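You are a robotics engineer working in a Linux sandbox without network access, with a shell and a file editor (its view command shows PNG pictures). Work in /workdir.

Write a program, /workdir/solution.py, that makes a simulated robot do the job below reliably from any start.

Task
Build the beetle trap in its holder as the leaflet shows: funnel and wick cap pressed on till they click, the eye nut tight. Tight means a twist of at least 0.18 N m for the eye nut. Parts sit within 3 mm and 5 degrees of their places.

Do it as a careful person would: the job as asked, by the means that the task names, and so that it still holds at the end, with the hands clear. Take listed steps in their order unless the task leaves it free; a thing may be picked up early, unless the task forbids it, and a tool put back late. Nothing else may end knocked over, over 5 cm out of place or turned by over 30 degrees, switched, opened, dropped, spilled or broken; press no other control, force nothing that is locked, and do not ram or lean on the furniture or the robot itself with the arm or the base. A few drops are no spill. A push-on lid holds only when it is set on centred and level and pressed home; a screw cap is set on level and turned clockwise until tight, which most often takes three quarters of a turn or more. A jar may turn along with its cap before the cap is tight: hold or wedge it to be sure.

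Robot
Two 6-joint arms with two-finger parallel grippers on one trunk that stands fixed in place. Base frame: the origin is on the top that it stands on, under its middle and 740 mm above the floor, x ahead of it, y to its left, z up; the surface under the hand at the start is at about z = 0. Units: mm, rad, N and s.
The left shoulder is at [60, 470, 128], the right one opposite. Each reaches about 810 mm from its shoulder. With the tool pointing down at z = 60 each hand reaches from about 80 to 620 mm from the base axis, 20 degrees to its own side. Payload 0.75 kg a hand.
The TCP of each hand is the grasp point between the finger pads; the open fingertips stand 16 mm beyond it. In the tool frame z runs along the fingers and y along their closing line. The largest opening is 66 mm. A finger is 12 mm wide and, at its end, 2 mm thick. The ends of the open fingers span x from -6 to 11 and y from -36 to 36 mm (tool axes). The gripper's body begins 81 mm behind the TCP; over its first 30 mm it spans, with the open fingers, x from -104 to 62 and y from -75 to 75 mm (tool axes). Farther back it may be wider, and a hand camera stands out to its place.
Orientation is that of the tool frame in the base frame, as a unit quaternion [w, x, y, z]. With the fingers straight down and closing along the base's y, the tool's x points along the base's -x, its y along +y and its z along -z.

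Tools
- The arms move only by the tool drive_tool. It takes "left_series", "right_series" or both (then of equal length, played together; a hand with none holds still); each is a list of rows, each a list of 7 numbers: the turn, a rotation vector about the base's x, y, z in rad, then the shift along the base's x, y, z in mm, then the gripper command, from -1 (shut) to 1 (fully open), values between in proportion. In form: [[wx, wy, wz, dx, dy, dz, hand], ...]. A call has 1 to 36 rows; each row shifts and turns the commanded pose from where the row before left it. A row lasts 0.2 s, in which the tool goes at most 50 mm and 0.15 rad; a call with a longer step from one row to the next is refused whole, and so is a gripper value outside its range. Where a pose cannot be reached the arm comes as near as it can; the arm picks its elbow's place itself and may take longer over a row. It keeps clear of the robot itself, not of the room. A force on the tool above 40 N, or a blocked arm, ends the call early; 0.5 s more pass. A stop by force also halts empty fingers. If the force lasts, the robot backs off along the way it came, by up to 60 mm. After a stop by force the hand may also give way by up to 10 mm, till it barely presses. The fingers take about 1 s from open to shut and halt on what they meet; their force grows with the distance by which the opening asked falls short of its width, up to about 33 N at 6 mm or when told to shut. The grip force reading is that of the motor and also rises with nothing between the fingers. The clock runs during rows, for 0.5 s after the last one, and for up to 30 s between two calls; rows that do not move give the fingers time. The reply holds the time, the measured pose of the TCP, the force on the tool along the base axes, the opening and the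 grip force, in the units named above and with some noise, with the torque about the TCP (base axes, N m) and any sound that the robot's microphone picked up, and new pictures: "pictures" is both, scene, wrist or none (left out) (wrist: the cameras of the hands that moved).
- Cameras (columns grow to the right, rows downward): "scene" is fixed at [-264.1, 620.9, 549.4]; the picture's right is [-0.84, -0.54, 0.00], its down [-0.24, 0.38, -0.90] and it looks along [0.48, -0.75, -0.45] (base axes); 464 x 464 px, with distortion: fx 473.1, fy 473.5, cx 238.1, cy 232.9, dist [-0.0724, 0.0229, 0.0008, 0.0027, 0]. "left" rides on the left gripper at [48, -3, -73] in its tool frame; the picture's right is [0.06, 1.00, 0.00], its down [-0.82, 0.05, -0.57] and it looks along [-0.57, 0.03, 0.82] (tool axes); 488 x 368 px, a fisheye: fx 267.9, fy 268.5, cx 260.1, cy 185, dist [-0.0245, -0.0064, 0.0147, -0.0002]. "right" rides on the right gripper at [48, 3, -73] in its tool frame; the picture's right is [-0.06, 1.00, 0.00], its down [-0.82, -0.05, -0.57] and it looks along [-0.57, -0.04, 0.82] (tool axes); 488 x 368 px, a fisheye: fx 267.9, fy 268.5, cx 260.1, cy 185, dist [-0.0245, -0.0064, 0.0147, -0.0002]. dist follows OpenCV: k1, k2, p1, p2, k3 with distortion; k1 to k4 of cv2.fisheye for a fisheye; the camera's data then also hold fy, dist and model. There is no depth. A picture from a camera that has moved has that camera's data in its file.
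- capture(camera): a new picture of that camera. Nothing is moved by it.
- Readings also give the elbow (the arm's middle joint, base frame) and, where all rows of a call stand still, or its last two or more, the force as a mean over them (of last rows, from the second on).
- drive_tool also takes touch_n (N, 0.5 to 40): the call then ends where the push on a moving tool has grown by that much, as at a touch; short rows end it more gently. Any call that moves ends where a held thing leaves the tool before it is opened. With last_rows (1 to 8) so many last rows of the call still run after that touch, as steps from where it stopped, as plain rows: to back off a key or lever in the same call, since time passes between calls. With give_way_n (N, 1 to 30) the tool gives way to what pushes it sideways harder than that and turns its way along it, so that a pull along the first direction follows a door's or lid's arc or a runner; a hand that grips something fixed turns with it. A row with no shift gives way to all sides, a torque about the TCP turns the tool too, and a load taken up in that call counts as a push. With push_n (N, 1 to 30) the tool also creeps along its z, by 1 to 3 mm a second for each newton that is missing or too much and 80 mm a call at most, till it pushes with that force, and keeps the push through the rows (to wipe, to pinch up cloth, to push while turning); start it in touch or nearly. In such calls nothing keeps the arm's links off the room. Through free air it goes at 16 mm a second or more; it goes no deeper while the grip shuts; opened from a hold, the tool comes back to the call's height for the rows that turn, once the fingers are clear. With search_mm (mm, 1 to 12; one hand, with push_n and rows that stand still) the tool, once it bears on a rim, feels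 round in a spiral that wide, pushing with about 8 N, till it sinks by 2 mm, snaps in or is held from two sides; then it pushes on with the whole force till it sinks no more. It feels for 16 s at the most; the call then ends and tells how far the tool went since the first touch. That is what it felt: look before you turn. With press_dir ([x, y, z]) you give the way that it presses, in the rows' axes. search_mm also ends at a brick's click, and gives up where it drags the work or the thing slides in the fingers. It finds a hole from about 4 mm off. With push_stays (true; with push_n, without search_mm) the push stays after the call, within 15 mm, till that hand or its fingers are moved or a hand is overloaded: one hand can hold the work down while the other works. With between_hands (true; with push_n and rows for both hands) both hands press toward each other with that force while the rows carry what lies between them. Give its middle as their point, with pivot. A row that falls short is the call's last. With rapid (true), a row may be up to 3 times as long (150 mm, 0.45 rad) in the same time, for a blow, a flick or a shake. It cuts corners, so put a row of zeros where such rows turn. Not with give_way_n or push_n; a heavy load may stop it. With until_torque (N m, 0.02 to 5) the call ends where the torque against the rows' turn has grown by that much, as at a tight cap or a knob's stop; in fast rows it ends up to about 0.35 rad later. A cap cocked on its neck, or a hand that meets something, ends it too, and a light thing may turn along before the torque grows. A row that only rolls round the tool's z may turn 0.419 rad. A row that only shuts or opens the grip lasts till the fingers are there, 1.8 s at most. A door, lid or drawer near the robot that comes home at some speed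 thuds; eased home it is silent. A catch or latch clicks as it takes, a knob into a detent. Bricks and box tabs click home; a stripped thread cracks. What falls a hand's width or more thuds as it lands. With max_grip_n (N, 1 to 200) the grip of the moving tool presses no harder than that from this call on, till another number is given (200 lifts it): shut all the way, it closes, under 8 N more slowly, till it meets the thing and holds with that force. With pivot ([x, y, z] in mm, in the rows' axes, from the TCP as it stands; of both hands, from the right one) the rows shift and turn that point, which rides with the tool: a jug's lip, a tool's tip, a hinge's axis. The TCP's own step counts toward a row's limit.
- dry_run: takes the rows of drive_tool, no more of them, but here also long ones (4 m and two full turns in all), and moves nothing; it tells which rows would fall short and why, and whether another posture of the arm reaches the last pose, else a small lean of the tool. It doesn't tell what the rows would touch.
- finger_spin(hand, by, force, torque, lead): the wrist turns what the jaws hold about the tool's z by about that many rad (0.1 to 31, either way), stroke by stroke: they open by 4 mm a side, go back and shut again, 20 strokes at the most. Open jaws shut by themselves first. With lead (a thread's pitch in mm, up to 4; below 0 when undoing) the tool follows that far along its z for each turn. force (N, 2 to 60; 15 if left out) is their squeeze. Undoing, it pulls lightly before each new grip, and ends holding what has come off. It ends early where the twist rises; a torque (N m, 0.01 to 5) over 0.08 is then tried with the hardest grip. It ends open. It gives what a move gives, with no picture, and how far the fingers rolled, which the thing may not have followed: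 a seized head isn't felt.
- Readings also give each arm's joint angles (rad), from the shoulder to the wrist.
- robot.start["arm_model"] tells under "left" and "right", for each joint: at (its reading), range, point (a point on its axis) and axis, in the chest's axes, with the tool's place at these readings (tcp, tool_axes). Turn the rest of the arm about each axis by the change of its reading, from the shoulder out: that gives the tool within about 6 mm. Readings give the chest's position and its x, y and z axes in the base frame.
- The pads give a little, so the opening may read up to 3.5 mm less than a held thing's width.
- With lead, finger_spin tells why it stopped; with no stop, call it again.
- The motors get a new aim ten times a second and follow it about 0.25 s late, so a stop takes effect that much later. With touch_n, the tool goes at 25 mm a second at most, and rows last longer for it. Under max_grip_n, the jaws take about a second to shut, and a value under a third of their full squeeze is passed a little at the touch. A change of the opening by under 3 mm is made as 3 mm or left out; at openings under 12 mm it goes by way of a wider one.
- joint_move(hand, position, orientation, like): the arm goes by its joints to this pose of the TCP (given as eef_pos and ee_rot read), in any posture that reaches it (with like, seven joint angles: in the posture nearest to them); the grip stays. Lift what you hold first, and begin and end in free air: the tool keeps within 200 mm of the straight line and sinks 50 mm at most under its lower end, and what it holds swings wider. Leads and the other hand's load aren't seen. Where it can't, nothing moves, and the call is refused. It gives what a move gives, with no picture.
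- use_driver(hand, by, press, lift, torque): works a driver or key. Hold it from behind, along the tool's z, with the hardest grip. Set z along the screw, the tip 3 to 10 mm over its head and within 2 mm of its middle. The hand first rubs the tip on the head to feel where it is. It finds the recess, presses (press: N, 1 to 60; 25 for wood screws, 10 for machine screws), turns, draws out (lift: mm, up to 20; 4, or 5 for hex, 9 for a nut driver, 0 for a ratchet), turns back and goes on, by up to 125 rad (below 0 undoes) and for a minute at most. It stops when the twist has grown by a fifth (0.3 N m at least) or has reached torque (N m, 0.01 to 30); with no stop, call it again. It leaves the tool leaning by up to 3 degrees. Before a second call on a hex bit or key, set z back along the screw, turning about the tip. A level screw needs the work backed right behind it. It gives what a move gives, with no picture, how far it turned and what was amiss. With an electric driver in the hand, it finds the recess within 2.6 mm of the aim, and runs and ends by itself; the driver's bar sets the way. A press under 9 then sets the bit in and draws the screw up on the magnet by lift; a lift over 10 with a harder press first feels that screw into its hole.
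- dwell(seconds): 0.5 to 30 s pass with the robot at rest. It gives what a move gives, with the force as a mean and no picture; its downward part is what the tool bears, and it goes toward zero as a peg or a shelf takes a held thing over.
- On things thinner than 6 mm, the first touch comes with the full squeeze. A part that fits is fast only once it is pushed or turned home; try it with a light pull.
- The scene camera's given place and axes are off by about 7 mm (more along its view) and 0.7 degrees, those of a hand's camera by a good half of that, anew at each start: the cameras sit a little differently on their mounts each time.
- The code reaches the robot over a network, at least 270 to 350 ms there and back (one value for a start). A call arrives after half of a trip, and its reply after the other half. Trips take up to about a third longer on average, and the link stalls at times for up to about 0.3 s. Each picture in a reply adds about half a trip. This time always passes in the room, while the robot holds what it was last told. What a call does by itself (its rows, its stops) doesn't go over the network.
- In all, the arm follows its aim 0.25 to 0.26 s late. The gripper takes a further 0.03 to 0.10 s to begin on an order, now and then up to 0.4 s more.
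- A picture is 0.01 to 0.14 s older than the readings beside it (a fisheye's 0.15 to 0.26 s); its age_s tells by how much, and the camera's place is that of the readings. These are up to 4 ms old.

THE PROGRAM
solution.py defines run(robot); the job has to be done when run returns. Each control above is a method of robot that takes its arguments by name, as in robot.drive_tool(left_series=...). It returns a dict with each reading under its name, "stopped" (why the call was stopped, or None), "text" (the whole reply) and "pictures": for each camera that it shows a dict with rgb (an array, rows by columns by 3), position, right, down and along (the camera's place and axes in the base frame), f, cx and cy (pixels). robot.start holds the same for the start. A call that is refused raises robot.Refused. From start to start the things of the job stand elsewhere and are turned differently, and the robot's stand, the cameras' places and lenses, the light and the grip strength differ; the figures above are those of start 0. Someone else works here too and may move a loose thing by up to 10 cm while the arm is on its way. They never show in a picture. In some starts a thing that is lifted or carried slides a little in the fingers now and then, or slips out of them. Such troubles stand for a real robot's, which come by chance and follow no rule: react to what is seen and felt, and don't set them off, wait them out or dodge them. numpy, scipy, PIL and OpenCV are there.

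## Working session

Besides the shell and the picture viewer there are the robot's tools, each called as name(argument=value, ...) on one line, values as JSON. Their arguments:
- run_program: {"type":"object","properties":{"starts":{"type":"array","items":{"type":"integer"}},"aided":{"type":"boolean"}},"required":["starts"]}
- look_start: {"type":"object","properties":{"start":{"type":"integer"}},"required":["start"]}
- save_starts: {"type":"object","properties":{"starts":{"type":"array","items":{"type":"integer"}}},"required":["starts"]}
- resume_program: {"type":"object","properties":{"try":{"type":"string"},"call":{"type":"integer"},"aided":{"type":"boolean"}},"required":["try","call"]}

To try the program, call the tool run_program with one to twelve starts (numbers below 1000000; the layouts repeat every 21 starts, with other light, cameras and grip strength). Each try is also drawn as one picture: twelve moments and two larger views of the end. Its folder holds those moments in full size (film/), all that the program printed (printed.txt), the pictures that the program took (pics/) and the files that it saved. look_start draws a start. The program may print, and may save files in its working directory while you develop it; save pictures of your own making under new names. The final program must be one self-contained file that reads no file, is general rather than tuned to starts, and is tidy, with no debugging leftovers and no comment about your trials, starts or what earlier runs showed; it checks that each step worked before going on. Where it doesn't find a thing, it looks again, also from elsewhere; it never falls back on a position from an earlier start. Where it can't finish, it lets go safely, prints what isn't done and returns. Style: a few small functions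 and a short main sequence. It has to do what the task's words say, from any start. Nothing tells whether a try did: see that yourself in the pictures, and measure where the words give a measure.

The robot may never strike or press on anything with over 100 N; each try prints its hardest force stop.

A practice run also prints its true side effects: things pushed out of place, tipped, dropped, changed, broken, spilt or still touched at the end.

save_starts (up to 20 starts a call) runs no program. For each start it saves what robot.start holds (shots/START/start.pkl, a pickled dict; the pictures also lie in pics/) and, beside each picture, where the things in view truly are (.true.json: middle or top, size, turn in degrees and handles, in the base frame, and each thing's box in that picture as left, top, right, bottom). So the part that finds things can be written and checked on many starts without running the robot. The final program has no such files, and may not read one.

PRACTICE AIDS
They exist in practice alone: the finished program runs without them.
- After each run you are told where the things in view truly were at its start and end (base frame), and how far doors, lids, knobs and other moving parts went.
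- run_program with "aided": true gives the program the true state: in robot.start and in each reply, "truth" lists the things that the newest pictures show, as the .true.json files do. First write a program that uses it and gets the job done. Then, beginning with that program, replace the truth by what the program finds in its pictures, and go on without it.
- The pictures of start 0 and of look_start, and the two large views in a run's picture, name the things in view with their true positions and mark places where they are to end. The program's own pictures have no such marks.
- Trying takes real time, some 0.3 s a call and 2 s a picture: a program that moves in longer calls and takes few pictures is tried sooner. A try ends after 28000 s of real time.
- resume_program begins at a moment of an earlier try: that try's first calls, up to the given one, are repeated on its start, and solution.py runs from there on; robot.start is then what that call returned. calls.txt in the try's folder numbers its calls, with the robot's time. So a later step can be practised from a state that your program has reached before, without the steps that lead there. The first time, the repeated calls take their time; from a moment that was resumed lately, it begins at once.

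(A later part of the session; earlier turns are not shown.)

```bash
cd /workdir && cat src/75_handling.py src/80_joining.py
```

```text
# ---------------------------------------------------------------- planning a part's way to its seat
# A way is the list of a part's poses from free air to where it is left.

APPROACH = 70.
Move = collections.namedtuple("Move", "arm grip way")


def down_to(pose):
    return [shift(z=50) @ pose, pose]


def slant(tool):
    return np.arccos(np.clip(-tool[2, 2], -1, 1)) / DEG


@functools.cache
def hand_tree(width):
    return cKDTree(hand_points(width)[0])


def hands_meet(giver, taker):
    """Whether two hands are in each other's way as one takes a part over from the other."""
    tree = hand_tree(opening(giver))
    poses = [shift(z=a) @ inv(giver.pose) @ taker.pose @ shift(z=-b) for a, b in ((0, 0), (0, 35), (35, 0))]
    return any(tree.query(carry(pose, tree.data), distance_upper_bound=12)[0].min() < 12 for pose in poses)


class Planner:
    """Chooses arms and grips that move a part with the most room to spare."""

    def __init__(self, arms, part):
        self.arms, self.part, self.rooms = arms, part, {}
        self.spaces = {arm: Space(arm, [part], alone=True) for arm in arms}
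        self.held = [(arm, Grip(inv(arm.hold), arm.held_width, 0.)) for arm in arms if arm.load is part]

    def room(self, arm, grip, way):
        """Room for a hand that holds the part along the way, and comes or goes at its end."""
        key = arm, id(grip), np.array(way).tobytes()
        if key not in self.rooms:
            held = [(pose @ grip.pose, grip.width) for pose in way]
            free = [(held[-1][0] @ shift(z=-back), opening(grip)) for back in (0, APPROACH / 2, APPROACH)]
            self.rooms[key] = self.spaces[arm].room(held + free) if slant(held[-1][0]) < 110 else -1.
        return self.rooms[key]

    def moves(self, start, ways):
        """Feasible moves with their costs and merits, the cheapest first; start or ways may be None."""
        held, options = self.held if start is self.part.pose else [], []
        for (arm, grip), way in itertools.product(held or itertools.product(self.arms, self.part.grips), ways or [None]):
            legs = ([] if way is None else [way]) + ([] if start is None or held else [down_to(start)])
            cost = grip.cost + sum(slant(leg[-1] @ grip.pose) for leg in legs) / 40 + (arm.side == "left")
            options.append((cost, legs, Move(arm, grip, way)))
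        for cost, legs, move in sorted(options, key=lambda option: option[0]):
            if all(self.room(move.arm, move.grip, leg) > 1.5 for leg in legs):
                yield cost, min([7.] + [self.room(move.arm, move.grip, leg) for leg in legs]) - cost, move

    def best(self, start, ways):
        best = -np.inf, None
        for cost, merit, move in self.moves(start, ways):
            if 7 - cost <= best[0]:
                break
            best = max(best, (merit, move), key=lambda b: b[0])
        return best[1]

    def is_free(self, pose):
        points, holder = carry(pose, self.part.shape.cloud), named(self.arms[0].things, "holder")
        return (self.spaces[self.arms[0]].tree.query(points)[0].min() > 35
                and np.linalg.norm(points[:, :2] - holder.pose[:2, 3], axis=1).min() > 110)

    def places(self, ways, later=None):
        """Ways down to free places from which the part can go on along one of the ways (in a later planner's world)."""
        later, found = later or self, []
        for _ in range(200):
            stand = self.part.stands[RANDOM.integers(len(self.part.stands))]
            pose = shift(*RANDOM.uniform([130, -450], [480, 150])) @ about(Z_AXIS, RANDOM.uniform(0, 360)) @ stand
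            if len(found) < 12 and self.is_free(pose) and next(later.moves(pose, ways), None):
                found.append(down_to(pose))
        return found

    def over_table(self, ways, later=None):
        """The first of the moves that lead to one of the ways by setting the part down in between."""
        for _ in range(2):
            ways, later = self.places(ways, later), None
            move = ways and self.best(self.part.pose, ways)
            if move or not ways:
                return move

    def meeting(self, giver, taker):
        """A pose in the air where one hand can take the part from the other, or None."""
        if hands_meet(giver.grip, taker.grip):
            return None
        a, b = giver.grip.pose[:3, 2], taker.grip.pose[:3, 2]
        own, across = inv(frame(a - b, a + b, self.part.shape.middle)), taker.arm.shoulder - giver.arm.shoulder
        poses = [frame(unit(across) + RANDOM.normal(size=3) * .3, [.3, 0, -1] + RANDOM.normal(size=3) * .4,
                       RANDOM.uniform([200, -100, 170], [420, 150, 330])) @ own for _ in range(150)]
        eases = [min(ease(move.arm, joints_for(move.arm.shoulder, pose @ move.grip.pose)) for move in (giver, taker))
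                 for pose in poses]
        for k in np.argsort(eases)[::-1][:25]:
            load = carry(poses[k], self.part.shape.cloud)
            if eases[k] > 25 and self.spaces[giver.arm].around(load) > 19 and all(
                    self.room(move.arm, move.grip, [poses[k]]) > 14 for move in (giver, taker)):
                return poses[k]

    def chain(self, giver, takers, handovers):
        """Moves from the giver to one of the takers with so many handovers in the air, or None."""
        spares = [Move(giver.arm.other, grip, None) for grip in self.part.spare_grips if takers]
        for taker in takers if handovers == 1 else spares:
            pose = self.meeting(giver, taker)
            rest = pose is not None and ([taker] if handovers == 1 else self.chain(taker, takers, handovers - 1))
            if rest:
                return [giver._replace(way=[pose]), *rest]

    def relay(self, ways):
        """Moves from hand to hand, the last along one of the ways; or None."""
        givers, takers = ([move for *_, move in sorted(self.moves(*ends), key=lambda m: -m[1])]
                          for ends in ((self.part.pose, None), (None, ways)))
        for handovers, tries in ((1, [takers[:8], takers[8:]]), (2, [takers[:8]]), (3, [takers[:8]])):
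            for some, giver in itertools.product(tries, givers if handovers == 1 else givers[:10]):
                moves = self.chain(giver, [t for t in some if (t.arm is giver.arm) == (handovers == 2)], handovers)
                if moves:
                    return moves


# ---------------------------------------------------------------- taking things and setting them down

def holds(arm, width):
    return max(width - 5, .6) < arm.width < width + 2.5


def recheck(arm, part):
    """Look if the part is still where it was thought to be, and correct its pose."""
    view, before, rack = arm.look(), part.pose, named(arm.things, "rack")
    if part is arm.other.load:
        slacks = [Slack([part], arm.other.pose, (2.5, .3, 2.5), (.5, 2, .5)), loose([part], 2, 2, .5, .5)]
    elif part.shape is FIN and tilt_of(part.pose) < 10 and part.pose[2, 3] < 20:
        racked = [thing for thing in known(arm.things, part) if thing.shape is FIN and thing.pose[2, 3] < 20]
        slacks = [loose([part], .7, .3, .3, .3), loose([part, rack, *racked], 3, 1, .4, 1.5)]
    else:
        slacks = [loose([part], 4, .7, .7, 6)]
    support = fit(slacks, [view], known(arm.things), view_slack=(.2, .05))[part]
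    DBG("recheck", part.name, support, gap(before, part.pose))
    SHOW([view], things_in(slacks), "recheck", known(arm.things))
    if support < .33:
        part.pose = before
        raise Trouble("the handover failed") if arm.other.load else Lost(part, "is not where it was")


def watch_hold(arm):
    """Correct the hold if the part has slid in the fingers; returns the picture that tells."""
    view, part, others = arm.look(), arm.load, known(arm.things) + arm.body()
    still, slid = (Thing(part.name, part.shape, part.colour, part.pose) for _ in range(2))
    others.remove(part)
    stayed = refine([Slack([still], arm.pose, (1.5, .5, 1.5), (.5, 1.5, .5))], [view], others)[still]
    moved = stayed < .6 and fit([Slack([slid], arm.pose, (7, .5, 7), (.5, 10, 4))], [view], others, 10)[slid]
    DBG("hold", part.name, stayed, moved, gap(shift(), inv(arm.pose) @ nudge(arm.pose, gap(part.pose, slid.pose))), arm.width)
    SHOW([view], [slid if moved > stayed + .12 else still], "hold", others)
    if moved > stayed + .12:
        arm.carry(part, inv(arm.pose) @ slid.pose)
    return view


def grasp(arm, part, grip):
    arm.fingers = 1.
    travel(arm, arm.joints_at(part.pose @ grip.pose @ shift(z=-APPROACH)))
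    recheck(arm, part)
    arm.set_fingers(opening(grip))
    if all(arm.move(part.pose @ grip.pose @ shift(z=-back)) for back in (25, 8, 0)):
        DBG("take", gap(part.pose @ grip.pose, arm.pose))
        arm.set_fingers(0., max_grip_n=part.squeeze)
    DBG("grip", part.name, arm.width, grip.width, arm.reply[arm.side + "_gripper_force"])
    if not holds(arm, grip.width):
        arm.set_fingers(opening(grip))
        arm.move(arm.pose @ shift(z=-APPROACH))
        raise Trouble(f"the hand missed the {part.name}")
    slip = gap(shift(), inv(arm.pose) @ part.pose @ grip.pose) * [1, 0, 1, 0, 1, 0]
    arm.carry(part, nudge(shift(), slip) @ inv(grip.pose))
    arm.held_width = grip.width


def take(arm, part, grip):
    park(arm.other)
    if arm.load is not part:
        grasp(arm, part, grip)
        arm.glide(shift(z=50) @ arm.pose)


def take_over(arm, grip, pose):
    giver, part = arm.other, arm.other.load
    travel(giver, giver.joints_at(pose @ inv(giver.hold)))
    watch_hold(giver)
    grasp(arm, part, grip)
    let_go(giver)
    giver.move(giver.pose @ shift(z=-35))


def let_go(arm):
    """Open the fingers a little and draw them back."""
    arm.set_fingers(arm.width + 12)
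    arm.carry(None)
    arm.move(arm.pose @ shift(z=-30))


def set_down(arm, pose):
    part = arm.load
    travel(arm, arm.joints_at(shift(z=50) @ pose @ inv(arm.hold)))
    watch_hold(arm)
    tool = pose @ inv(arm.hold)
    for height in (15, 5):
        arm.move(shift(z=height) @ tool)
    arm.glide(shift(z=-1.5) @ tool, 3.)
    DBG("set down", gap(tool, arm.pose))
    let_go(arm)
    part.pose = pose


def shift_over_table(part, move):
    if not move:
        raise Trouble(f"no hand can bring the {part.name} to its place")
    DBG("over table", part.name, move.arm.side, move.way[-1][:3, 3])
    take(move.arm, part, move.grip)
    set_down(move.arm, move.way[-1])


def fetch(arms, part, ways):
    """Get the part into a hand that can bring it along one of the ways; returns that move."""
    for _ in range(4):
        planner = Planner(arms, part)
        move = planner.best(part.pose, ways)
        moves = [move] if move else part.spare_grips and planner.relay(ways)
        if moves:
            DBG("moves", part.name, *[(m.arm.side, round(slant(m.way[-1] @ m.grip.pose))) for m in moves])
            take(moves[0].arm, part, moves[0].grip)
            for giver, taker in itertools.pairwise(moves):
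                take_over(taker.arm, taker.grip, giver.way[-1])
            return moves[-1]
        shift_over_table(part, part.stands and planner.over_table(ways))
    raise Trouble(f"the {part.name} does not get nearer to its place")


def withdraw(arm):
    """Draw an empty hand straight back from what is near it."""
    for _ in range(3):
        back = arm.pose @ shift(z=-25)
        if not arm.load and Space(arm).clearance(arm.joints, arm.width) < 10 and ease(arm, arm.joints_at(back)) > 0:
            arm.move(back)


def put_down(arms):
    """Set down what a hand still holds: on a free place, or else as low as it gets."""
    for arm in (arm for arm in arms if arm.load):
        with contextlib.suppress(Trouble):
            shift_over_table(arm.load, arm.load.stands and Planner(arms, arm.load).over_table(None))
        if arm.load:
            part, lowest = arm.load, carry(arm.load.pose, arm.load.shape.cloud)[:, 2].min()
            arm.move(shift(z=-lowest) @ arm.pose, touch_n=8)
            let_go(arm)
            raise Lost(part, "was let go")


# ---------------------------------------------------------------- joining parts

class Joint:
    """A part and its seats on the base. Offsets are poses of the part in its seat's axes.

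    entry: the height at which the two first meet; mouth: where that is on the base; clicks: it has a catch.
    """
    MISSES = [(0, 0, 0), (0, 0, 0), (1, 1, 2), (-1, -1, -2), (1, -1, -3), (-1, 1, 3)]

    def __init__(self, part, base, seats, entry, mouth=None, clicks=False):
        self.part, self.base, self.seats, self.entry, self.clicks = part, base, seats, entry, clicks
        self.arm, self.seat, self.mouth, self.done = None, seats[0], mouth or (0, 0, entry), False

    @property
    def way(self):
        return [shift(z=self.entry + 13), shift(z=self.entry / 2), shift()]

    @property
    def ways(self):
        return [[self.base.pose @ seat @ offset for offset in self.way] for seat in self.seats]

    @property
    def offset(self):
        return inv(self.base.pose @ self.seat) @ self.part.pose

    @property
    def trap(self):
        return [thing for thing in self.arm.things if thing.joined]

    def hunches(self, things):
        """Where a lost part is most likely to be, but for on the table."""
        last = self.part.last_pose
        near_seat = last is not None and np.linalg.norm((last - self.base.pose @ self.seat)[:2, 3]) < 25
        return [self.base.pose @ self.seat] * near_seat + [last] * (last is not None)

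    def built(self):
        return {thing: inv(self.base.pose) @ thing.pose for thing in self.trap if thing is not self.part}

    def rebuild(self, built):
        """Let all that is joined follow the base to its corrected pose."""
        for thing, pose in built.items():
            thing.pose = self.base.pose @ pose

    def tool_at(self, offset):
        return self.base.pose @ self.seat @ offset @ inv(self.arm.hold)

    def sits(self, within=2.5):
        lean = np.linalg.norm(gap(shift(), self.offset)[3:5 if self.part.round else 6]) / DEG
        return np.linalg.norm(carry(self.offset, self.part.shape.middle) - self.part.shape.middle) < within and lean < 4

    def base_slacks(self, *riders):
        """The fins hide the funnel's post, so they stand in for it."""
        fins = [thing for thing in self.trap if thing.shape is FIN and self.base.shape is FUNNEL]
        return [loose([self.base, *fins, *riders], 1.5, 1, .7, 1),
                *[Slack([fin], fin.pose, (1, .3, .3), (.3, .5, .5)) for fin in fins]]

    def swept(self):
        """The part and the arm that holds it, at the places that they are yet to pass."""
        tools = [self.tool_at(offset) for offset in self.way]
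        tools += [tools[-1] @ shift(z=-back) for back in (30, 65)]
        return [*[Thing("part", self.part.shape, pose=tool @ self.arm.hold) for tool in tools[:-2]],
                *[link for tool in tools for link in self.arm.body(self.arm.joints_at(tool))]]

    def measure(self, slacks, own, count):
        """Fit part and base to the own hand's picture and to some from the other hand."""
        arm, others = self.arm, known(self.arm.things) + self.arm.body()
        built, before = self.built(), self.offset
        target, avoid = carry(self.base.pose @ self.seat, self.mouth), self.swept() if arm.load else ()
        views = [own, *observe(arm.other, target, slacks, others, count, [own], avoid)]
        support = fit(slacks, views, others)
        DBG("measure", self.part.name, *support.values(), gap(before, self.offset), "now", gap(shift(), self.offset))
        SHOW(views, things_in(slacks), "measure", others)
        self.rebuild(built)
        return min(support[self.part], support[self.base]) > .3

    def sight(self, count):
        """Measure how the held part lies to the base."""
        arm, part, own = self.arm, self.part, watch_hold(self.arm)
        slacks = [Slack([part], arm.pose, (3, .5, 3), (.5, 3, 2 if part.round else .5)),
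                  *self.base_slacks(), Slack([part, own], arm.pose, 2, .5)]
        if not self.measure(slacks, own, count):
            raise Trouble(f"the {part.name} does not show as it should in the hand")
        arm.carry(part, inv(arm.pose) @ part.pose)

    def check(self):
        """Measure if the part that was let go sits as it should."""
        for count in (1, 3):
            slacks = [loose([self.part], 2, 2, 1.5, 2), *self.base_slacks(self.part)]
            if self.measure(slacks, self.arm.look(), count) and self.sits():
                return True
        return False

    def follow(self, offsets, stride=3.):
        """Go through these offsets, as long as nothing holds the part up."""
        for offset in offsets:
            self.arm.move(self.tool_at(offset), stride)
            DBG("follow", offset[:3, 3], gap(offset, self.offset))
            if offset[2, 3] < min(self.offset[2, 3] - 4.5, self.entry):
                self.arm.relax()
                return False
        return True

    def lower(self, x, y, yaw):
        miss = shift(x, y) @ about(Z_AXIS, yaw)
        heights = [self.entry + 9, self.entry + 6, self.entry + 3, max(self.entry - 7, 2)]
        return (self.follow([shift(z=height) @ miss for height in heights])
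                and (self.entry < 15 or self.follow([shift(z=5)], 6.)))

    def press(self):
        """Press the part home, if need be till it clicks; tells if it got there."""
        arm, down = self.arm, -self.base.pose[:3, 2]
        for force in (10, 21, 28, 34) if self.clicks else (4,):
            free = arm.push(self.tool_at(shift()), force * down, self.part.pose[:3, 3])
            height = self.offset[2, 3]
            DBG("press", force, gap(shift(), self.offset), arm.reply[arm.side + "_wrist_force"])
            if arm.clicked or not free or height > 5:
                break
        arm.relax()
        DBG("relaxed", gap(shift(), self.offset), arm.reply[arm.side + "_wrist_force"])
        return arm.clicked if self.clicks else height < 2

    def back_off(self):
        for offset in self.way[-2::-1]:
            if offset[2, 3] > self.offset[2, 3]:
                self.arm.move(self.tool_at(offset), 8.)

    def bring(self, arms):
        move = fetch(arms, self.part, self.ways)
        self.arm, self.seat = move.arm, inv(self.base.pose) @ move.way[-1]
        travel(self.arm, self.arm.joints_at(self.tool_at(shift(z=10) @ self.way[0])))

    def insert(self):
        self.arm.clicked = False
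        for miss in self.MISSES:
            self.arm.move(self.tool_at(self.way[0]), 6.)
            self.sight(2)
            if self.lower(*miss) and self.press():
                return
            self.sight(1)
            if self.sits(2) and not self.clicks:
                return
            self.back_off()
        raise Trouble(f"the {self.part.name} does not go in")

    def place(self, arms):
        self.bring(arms)
        self.insert()
        let_go(self.arm)
        self.arm.move(self.arm.pose @ shift(z=-35))
        if not self.check():
            raise Trouble(f"the {self.part.name} does not sit as it should")
        self.part.joined = True

    def finish(self, arms):
        """The seats are all alike, so the part counts as sitting in the first."""
        self.part.pose = self.base.pose @ self.seats[0]

    def make(self, arms):
        if self.part.pose is None:
            find_again(arms, self.part, self.hunches(arms[0].things))
        if not self.part.joined:
            self.place(arms)
        self.finish(arms)
        self.done = True


class FinJoint(Joint):
    """A fin goes into the post's groove with its lower corner first, and then down into the rim's fork."""

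    @staticmethod
    def tipped(x, y, z):
        return shift(x - 33, y, z) @ about(Y_AXIS, 2.5) @ shift(33)

    @property
    def way(self):
        return [self.tipped(15, 0, 40), shift(1, 0, 25), shift()]

    def hunches(self, things):
        slots = [named(things, "rack").pose @ shift(0, y, 8) for y in SLOTS]
        fins = [thing for thing in known(things) if thing.shape is FIN]
        return super().hunches(things) + [slot for slot in slots if all(apart(slot, f.pose)[0] > 20 for f in fins)]

    def lower(self, x, y, yaw):
        self.follow([self.tipped(out, y, 38) for out in (11.5, 9.5, 7.5)])
        zigzag = [(5, 0, 37), (4, 1.2, 35), (3, -1.2, 33), (2, 1.8, 31), (1.5, -1.8, 29), (1.5, 0, 27)]
        self.arm.play([self.arm.joints_at(self.tool_at(self.tipped(*step))) for step in np.repeat(zigzag, 2, 0)])
        swung = shift(-33) @ about(Z_AXIS, yaw) @ shift(33)
        return self.follow([shift(.5, 0, 18) @ swung, shift(z=13) @ swung, shift(z=9.5) @ swung, shift(z=1) @ swung])


class RoofJoint(Joint):
    """The roof's square hole takes the stud first; the stud then shows in it, and tells where the post is."""

    def find_stud(self):
        view, roof = self.arm.look(), Thing("roof", ROOF, "red", self.part.pose)
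        refine([loose([roof], 1, 1, 1, 1)], [view], self.arm.body(), (4, 3, 2, 2), (.01, .01))
        tip = carry(roof.pose @ inv(self.part.pose) @ self.base.pose, (0, 0, 198))
        away = unit((tip - view.pose[:3, 3]) * [1, 1, 0])
        rim = np.array([carry(about(Z_AXIS, angle), away) for angle in range(-105, 106, 15)])
        steps = np.mgrid[-4:4.1:.2, -4:4.1:.2, 0:1].reshape(3, -1).T
        inner, outer = (sample(view.likeness("red"), view.pixels(tip + steps[:, None] + rim * radius)).mean(1)
                        for radius in (2.5, 3.5))
        DBG("stud", steps[(outer - inner).argmax()], (outer - inner).max(), gap(shift(), self.offset))
        SHOW([view], [roof], "stud")
        if (outer - inner).max() > .6:
            for thing in self.trap:
                thing.pose = shift(*steps[(outer - inner).argmax()]) @ thing.pose

    def lower(self, x, y, yaw):
        if not self.follow([shift(x, y, height) for height in (40.5, 37.5, 34.5, 24.5)]):
            return False
        for twist in (0, 0, 2, -2, 4, -4):
            self.follow([shift(z=height) @ about(Z_AXIS, twist) for height in (20.5, 16.5)])
            self.find_stud()
            if self.follow([shift(z=height) @ about(Z_AXIS, twist) for height in (16, 5)]):
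                return True
        return False
```

```bash
cd /workdir && cat src/82_nut.py src/90_main.py dev/h.py dev/full.py dev/lg.sh dev/sh.py dev/lib.py dev/dry.py dev/g1.py dev/build.sh
```

```text
class NutJoint(Joint):
    """The nut is set on the stud from the side, and then turned from above, half a turn at a time."""
    THREAD, TORQUE, WIDE = 3.5, .36, 52.

    def sits(self, within=2.5):
        return np.linalg.norm(self.offset[:2, 3]) < within + 1 and self.offset[2, 3] < within

    def stand(self, height=0.):
        """A posture with a finger on either side of the eye, leaning no more than the reach demands."""
        point = carry(self.base.pose @ self.seat, (0, 0, 12 + height))
        out = unit((point - self.arm.shoulder) * [1, 1, 0])
        for lean in np.arange(0, .6, .01):
            tools = [frame(way * self.part.pose[:3, 0], lean * out - Z_AXIS, point) @ shift(z=-9) for way in (1, -1)]
            q = min((self.arm.joints_at(tool) for tool in tools), key=lambda q: abs(q[5] + 1.3))
            if ease(self.arm, q) > 3:
                return q
        raise Trouble("the nut is out of reach from above")

    def find_eye(self):
        """Measure from the own hand how the nut is turned, and how far it has come down."""
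        view, built = self.arm.look(), self.built()
        height = np.clip(self.offset[2, 3], -self.THREAD, 0)
        self.part.pose = self.base.pose @ self.seat @ frame(self.offset[:3, 0], Z_AXIS, (0, 0, height))
        slacks = [loose([self.part], .2, .7, .3, 18), loose([self.base, self.part], 1.5, 1, .5, 1)]
        support = fit(slacks, [view], known(self.arm.things), tries=8, enough=.45)
        DBG("eye", *support.values(), gap(shift(), self.offset))
        SHOW([view], [self.part, self.base], "eye")
        self.rebuild(built)
        if min(support.values()) < .25:
            raise Trouble("the nut does not show on the stud")

    def twist(self, angle, stride):
        """Roll the hand clockwise; tells if the twist ended that."""
        arm, start = self.arm, self.arm.joints[5]
        rolls = np.arange(stride / 2, min(angle, HIGHEST[5] - .05 - start), stride)
        arm.play([arm.goal + np.eye(6)[5] * roll for roll in rolls], until_torque=self.TORQUE)
        turned = arm.joints[5] - start
        DBG("twist", turned / DEG, gap(arm.tool_at(self.stand()), arm.pose)[:3], arm.reply[arm.side + "_torque"][2], arm.reply[arm.side + "_wrist_force"], arm.width)
        self.part.pose = self.part.pose @ turn([0, 0, -turned]) @ shift(z=-turned / 2 / np.pi)
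        return "torque" in (arm.reply["stopped"] or "")

    def stroke(self):
        """Grip the nut and turn it; tells if it is tight, which takes two stops by the twist."""
        arm = self.arm
        self.find_eye()
        if apart(arm.pose, arm.tool_at(self.stand()))[0] > 3.5:
            arm.move(arm.tool_at(self.stand()))
        arm.play(swing(arm.goal, np.r_[arm.goal[:5], self.stand()[5]]))
        arm.set_fingers(0., max_grip_n=200)
        DBG("grip", arm.width, gap(arm.tool_at(self.stand()), arm.pose), arm.reply[arm.side + "_torque"][2], arm.reply[arm.side + "_wrist_force"])
        if not holds(arm, 20.):
            raise Trouble("the hand missed the nut")
        tight = self.twist(np.pi, .09) and self.twist(1.2, .03)
        arm.set_fingers(self.WIDE)
        arm.play(swing(arm.goal, np.r_[arm.goal[:5], self.stand()[5]]))
        return tight

    def finish(self, arms):
        self.arm = arm = min(arms, key=lambda a: np.linalg.norm(a.shoulder - self.part.middle))
        park(arm.other)
        arm.set_fingers(self.WIDE)
        travel(arm, self.stand(60))
        for height in (45, 25, 10):
            arm.move(arm.tool_at(self.stand(height)))
        tight = any(self.stroke() for _ in range(16))
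        self.find_eye()
        for height in (10, 30, 60):
            arm.move(arm.tool_at(self.stand(height)))
        if not (tight and self.check() and self.offset[2, 3] < -1.5):
            raise Trouble("the nut is not tight")


# ---------------------------------------------------------------- the job

def set_up(robot):
    things = [*fixtures(), *make_parts(), Thing("holder", HOLDER, "brown"), Thing("rack", RACK, "brown"),
              Thing("leaflet", LEAFLET, "pale")]
    arms = left, right = Arm(robot, "left", things), Arm(robot, "right", things)
    left.other, right.other = right, left
    return arms, things


def leaflet_steps(things):
    holder, jar, strainer, funnel, roof, nut, vial, cap = (
        named(things, name) for name in "holder jar strainer funnel roof nut vial cap".split())
    spins = [about(Z_AXIS, angle) for angle in range(0, 360, 30)]
    return [Joint(jar, holder, [shift(z=8) @ Q for Q in QUARTERS], 28),
            Joint(strainer, jar, [shift(z=3) @ Q for Q in QUARTERS], 72),
            Joint(funnel, jar, [shift(z=66.5) @ Q for Q in QUARTERS], 8.5, clicks=True),
            *[FinJoint(named(things, f"fin {k}"), funnel, [Q @ shift(39, 0, 42.5)], 0, (-10, 0, 60))
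              for k, Q in enumerate(QUARTERS, 1)],
            RoofJoint(roof, funnel, [shift(z=160.5) @ about(Z_AXIS, -90)], 31.5),
            NutJoint(nut, roof, [shift(z=27.5) @ spin for spin in spins], 10),
            Joint(vial, roof, [shift(30, -30, -28.5) @ spin for spin in spins], 41),
            Joint(cap, vial, [shift(z=50.5) @ spin for spin in spins], 10, clicks=True)]


@contextlib.contextmanager
def imagined(steps):
    """The parts as they will be after these steps."""
    poses = {step.part: step.part.pose for step in steps}
    for step in steps:
        step.part.pose = step.base.pose @ step.seats[0]
    yield
    for part, pose in poses.items():
        part.pose = pose


def make_room(arms, steps):
    """Move parts aside that lie where the trap is to stand, or that it would keep the hands from."""
    site = steps[0].base.pose[:2, 3]
    for k, step in enumerate(steps):
        part = step.part
        if k and part.stands and part.pose is not None and np.linalg.norm(part.middle[:2] - site) < 260:
            with imagined(steps[:k]):
                later, ways = Planner(arms, part), step.ways
            on_site = np.linalg.norm(part.middle[:2] - site) < 70
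            if on_site or not (later.best(part.pose, ways) or later.over_table(ways)):
                shift_over_table(part, Planner(arms, part).over_table(ways, later))


def persist(arms, action, tries=7):
    """Carry out the action; after a trouble get clear, look for what is lost, and try again."""
    for attempt in range(1, tries + 1):
        try:
            for arm in arms if attempt > 1 else ():
                withdraw(arm)
            if attempt in (4, 6):
                put_down(arms)
            return action()
        except Trouble as trouble:
            DBG("TROUBLE", trouble)
            print(f"{trouble}{'; trying again' * (attempt < tries)}")
    raise Trouble("giving up")


def build(arms, things, steps):
    views = first_survey(arms)
    calibrate(arms, views)
    find_all(views, things)
    KEEP(views, arms)
    persist(arms, lambda: find_site(arms, things))
    CHECKPOINT(arms, "found")
    with contextlib.suppress(Trouble):
        persist(arms, lambda: make_room(arms, steps), 3)
    for step in steps:
        persist(arms, functools.partial(step.make, arms))
        CHECKPOINT(arms, step.part.name.replace(" ", ""))


def run(robot):
    arms, things = set_up(robot)
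    steps = leaflet_steps(things)
    with contextlib.suppress(Trouble):
        build(arms, things, steps)
    with contextlib.suppress(Trouble):
        put_down(arms)
    for arm in arms:
        with contextlib.suppress(Trouble):
            withdraw(arm)
            park(arm)
    missing = [step.part.name for step in steps if not step.done]
    print("Not fitted: " + ", ".join(missing) if missing else "The trap is built.")


import pickle,os,time,re,traceback
np.set_printoptions(precision=1,suppress=True,linewidth=200)
_T0=time.time();_N=[0,0];_log=open('dbg.txt','a')
def _f(a):
    if isinstance(a,np.ndarray) and a.shape==(6,):return '['+' '.join('%.1f'%x for x in a*[1,1,1,57.3,57.3,57.3])+']'
    if isinstance(a,(np.ndarray,list,tuple)) and np.ndim(a)==1 and not any(isinstance(x,str) for x in a):return '['+' '.join('%.1f'%x for x in a)+']'
    if isinstance(a,(float,np.floating)):return '%.2f'%a
    return str(a)
def DBG(*a):print('c%d'%_N[0],*map(_f,a),file=_log,flush=True)
def SHOW(views,things,tag,others=()):
    _N[1]+=1;ims=[]
    for v in views:
        home=v.pose;v.pose=getattr(v,'fitted',home)
        uv=[seen_edges(v,t,[*things,*others,*v.hands])[1] for t in things]
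        al=uv[0] if len(uv[0]) else v.pixels(things[0].middle)[None]
        c=(al.max(0)+al.min(0))/2;h=np.clip((al.max(0)-al.min(0)).max()*.6+25,70,190);size=480
        s=size/(2*h)*(-1 if v.pose[2,1]>0 else 1);M=np.array([[s,0,size/2-s*c[0]],[0,s,size/2-s*c[1]]])
        im=cv2.warpAffine(np.ascontiguousarray(v.rgb[...,::-1]),M,(size,size),flags=cv2.INTER_CUBIC);im=(255*(im/255.)**.75).astype(np.uint8)
        for u,col in zip(uv,itertools.cycle([(255,255,0),(0,255,0),(0,255,255)])):
            for p in (u@M[:,:2].T+M[:,2]):cv2.circle(im,tuple(int(x*8) for x in p),5,col,-1,cv2.LINE_AA,3)
        cv2.putText(im,'%d c%d %s %s'%(_N[1],_N[0],tag,v.arm.side),(3,14),0,.5,(0,255,255),1);ims.append(im);v.pose=home
    if ims:cv2.imwrite('show_%03d_%s.jpg'%(_N[1],tag),np.hstack(ims),[cv2.IMWRITE_JPEG_QUALITY,90])
    pickle.dump(dict(views=[dict(side=v.arm.side,rgb=v.rgb,pose=v.pose,joints=v.joints,hands=[(t.name,t.pose) for t in v.hands]) for v in views],
      things=[(t.name,t.pose) for t in things],others=[(t.name,t.pose) for t in others],arms={v.arm.side:(v.arm.errors,v.arm.wood) for v in views}),open('show_%03d.pkl'%_N[1],'wb'))
class Counted:
    def __init__(s,robot):s.r=robot;s.start=robot.start;s.Refused=robot.Refused
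    def __getattr__(s,name):
        def call(**k):
            r=getattr(s.r,name)(**k);_N[0]+=1
            if r.get('stopped'):DBG('STOPPED',r['stopped'])
            m=re.search(r'(?im)^.*(sound|heard|click|thud).*$',r.get('text') or '')
            if m:DBG('SOUND',m.group(0)[:200])
            return r
        return call
_KEEP=('held_width','errors','heading','wood','fingers','hold','goal','aim','mount','lens','read','width')
def CHECKPOINT(arms,tag):
    st=dict(n=_N[0],arms=[{k:(getattr(a,k) if k!='lens' else a.lens.__dict__) for k in _KEEP}|{'load':a.load and a.load.name} for a in arms],things={t.name:t.pose for t in arms[0].things},joined=[t.name for t in arms[0].things if t.joined])
    pickle.dump(st,open('ck_%s.pkl'%tag,'wb'));DBG('CHECKPOINT',tag,'t=%d real=%d cpu=%d'%(arms[1].reply['t'],time.time()-_T0,time.process_time()))
def KEEP(views,arms):
    _N[1]+=1;DBG('KEEP',_N[1])
    pickle.dump(dict(views=[dict(side=v.arm.side,rgb=v.rgb,pose=v.pose,joints=v.joints,hands=[(t.name,t.pose) for t in v.hands]) for v in views],
      things=[],others=[(t.name,t.pose) for t in known(arms[0].things)],arms={v.arm.side:(v.arm.errors,v.arm.wood) for v in views}),open('show_%03d.pkl'%_N[1],'wb'))
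def START():return int(re.search(r'start(\d+)',os.getcwd()).group(1))
def begin(robot,ck=None):
    robot=Counted(robot);s=START()
    if ck:
        live=robot.start;robot.start=pickle.load(open('/workdir/data/s0/start.pkl','rb'))
    arms,things=set_up(robot)
    if ck:
        st=pickle.load(open('/workdir/runs/'+ck,'rb'));_N[0]=st['n']
        for t in things:t.pose=st['things'].get(t.name);t.joined=t.name in st.get('joined',())
        for a,d in zip(arms,st['arms']):
            for k in _KEEP:
                if k!='lens' and k in d:setattr(a,k,d[k])
            if 'aim' not in d:
                a.aim=q=a.goal+a.lead(a.goal);T=links(a.shoulder,q)[3]
                a.note(robot.joint_move(hand=a.side,position=T[:3,3].tolist(),orientation=np.roll(Rotation.from_matrix(T[:3,:3]).as_quat(),1).tolist(),like=[q[0],q[1],0,q[2],q[3],q[4],q[5]]))
            a.load=d['load'] and named(things,d['load'])
    else:
        st=pickle.load(open(f'/workdir/data/world{s}.pkl','rb'))
        for t in things:t.pose=st['things'].get(t.name)
        for a,e,w in zip(arms,st['errors'],st['wood']):a.errors,a.wood=e,w
        for a in arms:a.move(shift(z=max(0.,290-a.pose[2,3]))@a.pose)
    return arms,things
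_play=Arm.play;_J=open('joints.txt','a')
def _logged(s,path,*a,**k):
    g0,h0,q0=s.goal,s.heading,s.joints;ok=_play(s,path,*a,**k)
    if len(path):print(_N[0],int(s.side=='right'),int(ok),len(path),int(s.load is not None),*np.round(np.r_[q0,g0,h0,s.goal,s.heading,s.joints],5),file=_J,flush=True)
    return ok
Arm.play=_logged
_run=run
def run(robot):
    try:_run(Counted(robot))
    except Exception:DBG(traceback.format_exc())
#!/bin/bash
# lg.sh RUN from to [extra exclude regexp]
awk -v a=$2 -v b=$3 '{n=substr($1,2)+0} /^c[0-9]/&&n>=a&&n<=b' /workdir/runs/$1/dbg.txt | grep -vE "^c[0-9]+ (take|relaxed|KEEP|${4:-zzz})" | sed -E 's/False \[0.0 0.0 0.0 0.0 0.0 0.0\]//; s/-0\.0/0/g; s/0\.0 /0 /g; s/; the commanded.*//; s/\(the readings.*//' | cut -c1-150
import sys,glob,cv2,numpy as np
# sh.py RUN n1 n2 ... [cN columns] [sN tile size] : stack show pictures
run=sys.argv[1];ims=[];cols=4;size=400
for a in sys.argv[2:]:
    if a.startswith('c'):cols=int(a[1:]);continue
    if a.startswith('s'):size=int(a[1:]);continue
    if '_' in a:run=a;continue
    f=glob.glob(f'/workdir/runs/{run}/show_{int(a):03d}_*.jpg')
    if not f:print('no',a);continue
    im=cv2.imread(f[0]);ims+=[im[:,k:k+480] for k in range(0,im.shape[1],480)]
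while len(ims)%cols:ims.append(0*ims[0])
ims=[cv2.resize(i,(size,size),interpolation=cv2.INTER_AREA) for i in ims]
cv2.imwrite('/workdir/m.png',np.vstack([np.hstack(ims[i:i+cols]) for i in range(0,len(ims),cols)]))
"""offline loading of the sources and of recorded runs"""
import pickle,sys,time,glob,os
sys.path.insert(0,'/workdir/dev')
from mont import mont
for f in sorted(glob.glob('/workdir/src/*.py')):exec(compile(open(f).read(),f,'exec'))
np.set_printoptions(precision=2,suppress=True,linewidth=170)
DBG=SHOW=CHECKPOINT=KEEP=lambda *a:None
class FakeRobot:
    def __init__(s,start):s.start=start
def load_survey(s,fresh=False):
    L=pickle.load(open(f'/workdir/data/s{s}/log.pkl','rb'));r=FakeRobot(pickle.load(open(f'/workdir/data/s{s}/start.pkl','rb')))
    things=[];arms=[Arm(r,'left',things),Arm(r,'right',things)];arms[0].other,arms[1].other=arms[::-1];views=[View(arms[l['side']=='right'],l['reply']['pictures'][l['side']]) for l in L]
    f=f'/workdir/data/calib{s}.pkl'
    if fresh or not os.path.exists(f):
        calibrate(arms,views);pickle.dump(([a.errors for a in arms],[v.pose for v in views]),open(f,'wb'))
    else:
        E,P=pickle.load(open(f,'rb'))
        for a,e in zip(arms,E):a.errors=e;learn_looks(a,[v for v in views if v.arm is a])
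        for v,p in zip(views,P):v.pose=p
    truth={}
    for l in L:
        for t in l['reply'].get('truth',[]):truth[(t['name'],tuple(t['centre']) if t['name']=='trap fin' else 0)]=t
    return arms,views,list(truth.values())
SHAPES={'catch jar':JAR,'drain strainer':STRAINER,'trap fin':FIN,'trap roof':ROOF,'lure vial':VIAL,'trap funnel':FUNNEL,'eye nut':NUT,'wick cap':CAP}
def overlay(v,things,size=400,half=None,others=(),label='',draw=True):
    uv=[seen_edges(v,t,[*things,*others,*v.hands])[1] for t in things];al=np.vstack(uv)
    if not len(al):al=v.pixels(things[0].middle)[None]
    if half==0:al=uv[0] if len(uv[0]) else al
    c=(al.max(0)+al.min(0))/2;h=half or (al.max(0)-al.min(0)).max()*.55+6
    s=size/(2*h)*(-1 if v.pose[2,1]>0 else 1);M=np.array([[s,0,size/2-s*c[0]],[0,s,size/2-s*c[1]]])
    im=cv2.warpAffine(np.ascontiguousarray(v.rgb[...,::-1]),M,(size,size),flags=cv2.INTER_CUBIC);im=(255*(im/255.)**.75).astype(np.uint8)
    for u,col in zip(uv,itertools.cycle([(255,255,0),(0,255,0),(0,255,255),(255,128,128)])):
        for p in (u@M[:,:2].T+M[:,2])[:9999*draw]:cv2.circle(im,tuple(int(x*8) for x in p),6,col,-1,cv2.LINE_AA,3)
    cv2.putText(im,str(label),(3,14),0,.45,(0,255,255),1);return im
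def true_pose(t):
    n=t['name'];c=t['centre'];T=shift(*c)@about(Z_AXIS,t['yaw'])
    if n=='eye nut':return T@about(X_AXIS,t['tilt'])@shift(0,0,-25.5)
    if t['tilt']>2:return None
    return T@shift(0,0,-t['size'][2]/2)
def load_world(s):
    r=FakeRobot(pickle.load(open(f'/workdir/data/s{s}/start.pkl','rb')));arms,things=set_up(r);st=pickle.load(open(f'/workdir/data/world{s}.pkl','rb'))
    for t in things:t.pose=st['things'].get(t.name)
    for a,e,w in zip(arms,st['errors'],st['wood']):a.errors,a.wood=e,w
    return arms,things
def load_show(run,n):
    """things (all, with poses), arms and views of a recorded SHOW"""
    d=pickle.load(open(f'/workdir/runs/{run}/show_{n:03d}.pkl','rb'))
    r=FakeRobot(pickle.load(open('/workdir/data/s0/start.pkl','rb')));arms,things=set_up(r)
    body={'upper arm':UPPER_LINK,'forearm':FORE_LINK,'palm':PALM}
    def hands(l):
        out=[];k=0
        for name,pose in l:
            if name=='finger':out.append(Thing(name,FINGERS[k%2],pose=pose));k+=1
            elif name in body:out.append(Thing(name,body[name],pose=pose))
        return out
    for name,pose in d['others']+d['things']:
        for t in things:
            if t.name==name:t.pose=pose
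    for a in arms:
        if a.side in d['arms']:a.errors,a.wood=d['arms'][a.side]
    views=[];own=hands(d['others'])
    for v in d['views']:
        a=arms[v['side']=='right'];a.width=v.get('width',66 if views or not own else np.linalg.norm(own[-1].pose[:3,3]-own[-2].pose[:3,3]))
        pic=dict(r.start['pictures'][a.side],rgb=v['rgb']);V=View(a,pic,hands(v['hands']));V.pose=v['pose'];V.joints=v['joints'];views.append(V)
    return arms,things,views,own
def build_to(things,last):
    """nominal poses of the trap up to and including the named part"""
    N=lambda k:named(things,k);H=N('holder').pose;H=min((H@Q for Q in QUARTERS),key=lambda T:-T[0,0]);F=H@shift(z=74.5);R=F@about(Z_AXIS,-90)@shift(z=160.5)
    for n,p in [('jar',H@shift(z=8)),('strainer',H@shift(z=11)),('funnel',F),*[(f'fin {k+1}',F@QUARTERS[k]@shift(39,0,42.5)) for k in range(4)],('roof',R),('nut',R@shift(z=24)),('vial',R@shift(30,-30,-29)),('cap',R@shift(30,-30,21))]:
        N(n).pose=p;N(n).joined=True
        if n==last:break
    return N
"""kinematic rehearsal of the whole plan, without pictures"""
exec(open('/workdir/dev/lib.py').read())
calls=[0];msg=[]
def play(s,path,rest=1,moving=True,afresh=False,**o):
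    calls[0]+=1
    for q in path:
        if ease(s,q)<-8 and not any('LIMIT' in m for m in msg[-1:]):msg.append('LIMIT(%s %d)'%(s.side,ease(s,q)))
    if len(path):s.goal=s.aim=path[-1];s.read=links(s.shoulder,path[-1])[3]
    s.width=(s.fingers+1)*33 if s.fingers>-1 else s.held_width-1
    s.reply=dict(s.reply,stopped='torque' if 'until_torque' in o and RANDOM.uniform()<.6 else None);s.clicked=True
    if s.load:s.load.pose=s.pose@s.hold
    return True
Arm.play=play
Arm.push=lambda s,pose,*a:s.play([s.joints_at(pose)])
def look(s):calls[0]+=1;return Viewpoint(s,s.joints,s.width,s.other.body())
Arm.look=look
fit=refine=lambda slacks,*a,**k:{t:.7 for t in things_in(slacks)}
_grasp=grasp
def grasp(arm,part,grip):arm.held_width=grip.width;_grasp(arm,part,grip)
_observe=observe
def observe(arm,target,slacks,others,count,*a,**k):
    v=_observe(arm,target,slacks,others,count,*a,**k)
    if len(v)<count:msg.append('views%d/%d'%(len(v),count))
    return v
RoofJoint.find_stud=lambda s:None
_fe=NutJoint.find_eye
def fe(s):s.arm.held_width=20;s.part.pose=s.part.pose@shift(z=-3);_fe(s)
NutJoint.find_eye=fe
def DBG(*a):
    if a[0]=='moves':msg.append(a[1][:3]+a[1][4:5]*(a[1][:3]=='fin')+':'+'>'.join(x[0][0].upper()+str(x[1]) for x in a[2:]))
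    if a[0]=='over table':msg.append('table(%s %s)'%(a[1][:3],a[2][0].upper()))
    if a[0]=='TROUBLE':msg.append('!!'+str(a[1]))
import builtins
def print(*a,**k):pass
def rehearse(s,prepare=None):
    global find_again
    arms,things=load_world(s);steps=leaflet_steps(things);msg.clear();calls[0]=0;t=time.time()
    truth=load_survey(s)[2] if any(x.pose is None for x in things) else None
    def find_again(arms,part,h):msg.append('survey(%d)'%len(survey(arms)));part.pose=true_pose([x for x in truth if x['name']=='wick cap'][0])
    for a in arms:a.play([np.array(SURVEY[a.side][-1])*DEG])
    try:
        if prepare:steps=prepare(arms,things,steps)
        else:persist(arms,lambda:make_room(arms,steps),3)
        for step in steps:persist(arms,functools.partial(step.make,arms),3)
        for a in arms:withdraw(a);park(a)
    except Trouble:msg.append('FAILED')
    builtins.print(s,*msg,'calls',calls[0],'cpu %d'%(time.time()-t),flush=True)
if __name__=='__main__' and sys.argv[0].endswith('dry.py'):
    for s in eval(sys.argv[1]):rehearse(s)
exec(open('/workdir/dev/lib.py').read())
run='031_start21'
arms,things,views,own=load_show(run,6);d=pickle.load(open(f'/workdir/runs/{run}/show_005.pkl','rb'))
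P=dict(d['others']+d['things']);jar,H=named(things,'jar'),named(things,'holder');tool=P['palm']
jar.pose,H.pose=P['jar'],P['holder'];print(H.pose, views[1].joints/DEG,views[1].pose)
def draw():
    out=[]
    for v in views:
        home=v.pose;v.pose=getattr(v,'fitted',home);im=np.ascontiguousarray(v.rgb[...,::-1]);im=cv2.resize(im,None,fx=1.5,fy=1.5)
        for t,c in((jar,(255,255,0)),(H,(0,255,0))):
            for p in seen_edges(v,t,known(things)+own+list(v.hands))[1]:cv2.circle(im,tuple(int((x+.5)*12-4) for x in p),6,c,-1,cv2.LINE_AA,3)
        v.pose=home;out.append(im)
    return np.hstack(out)
a=draw()
sl=[Slack([jar],tool,(3,.5,3),(.5,3,.5)),loose([H],1.5,1,.7,1),Slack([jar,views[0]],tool,2,.5)]
print(fit(sl,views,known(things)+own,tries=1).values(),gap(P['jar'],jar.pose)*[1,1,1,57,57,57],gap(P['holder'],H.pose)*[1,1,1,57,57,57])
cv2.imwrite('m.png',np.vstack([a,draw()]))
#!/bin/bash
cd /workdir; cat src/*.py dev/h.py "$1" > solution.py; python -m py_compile solution.py
```

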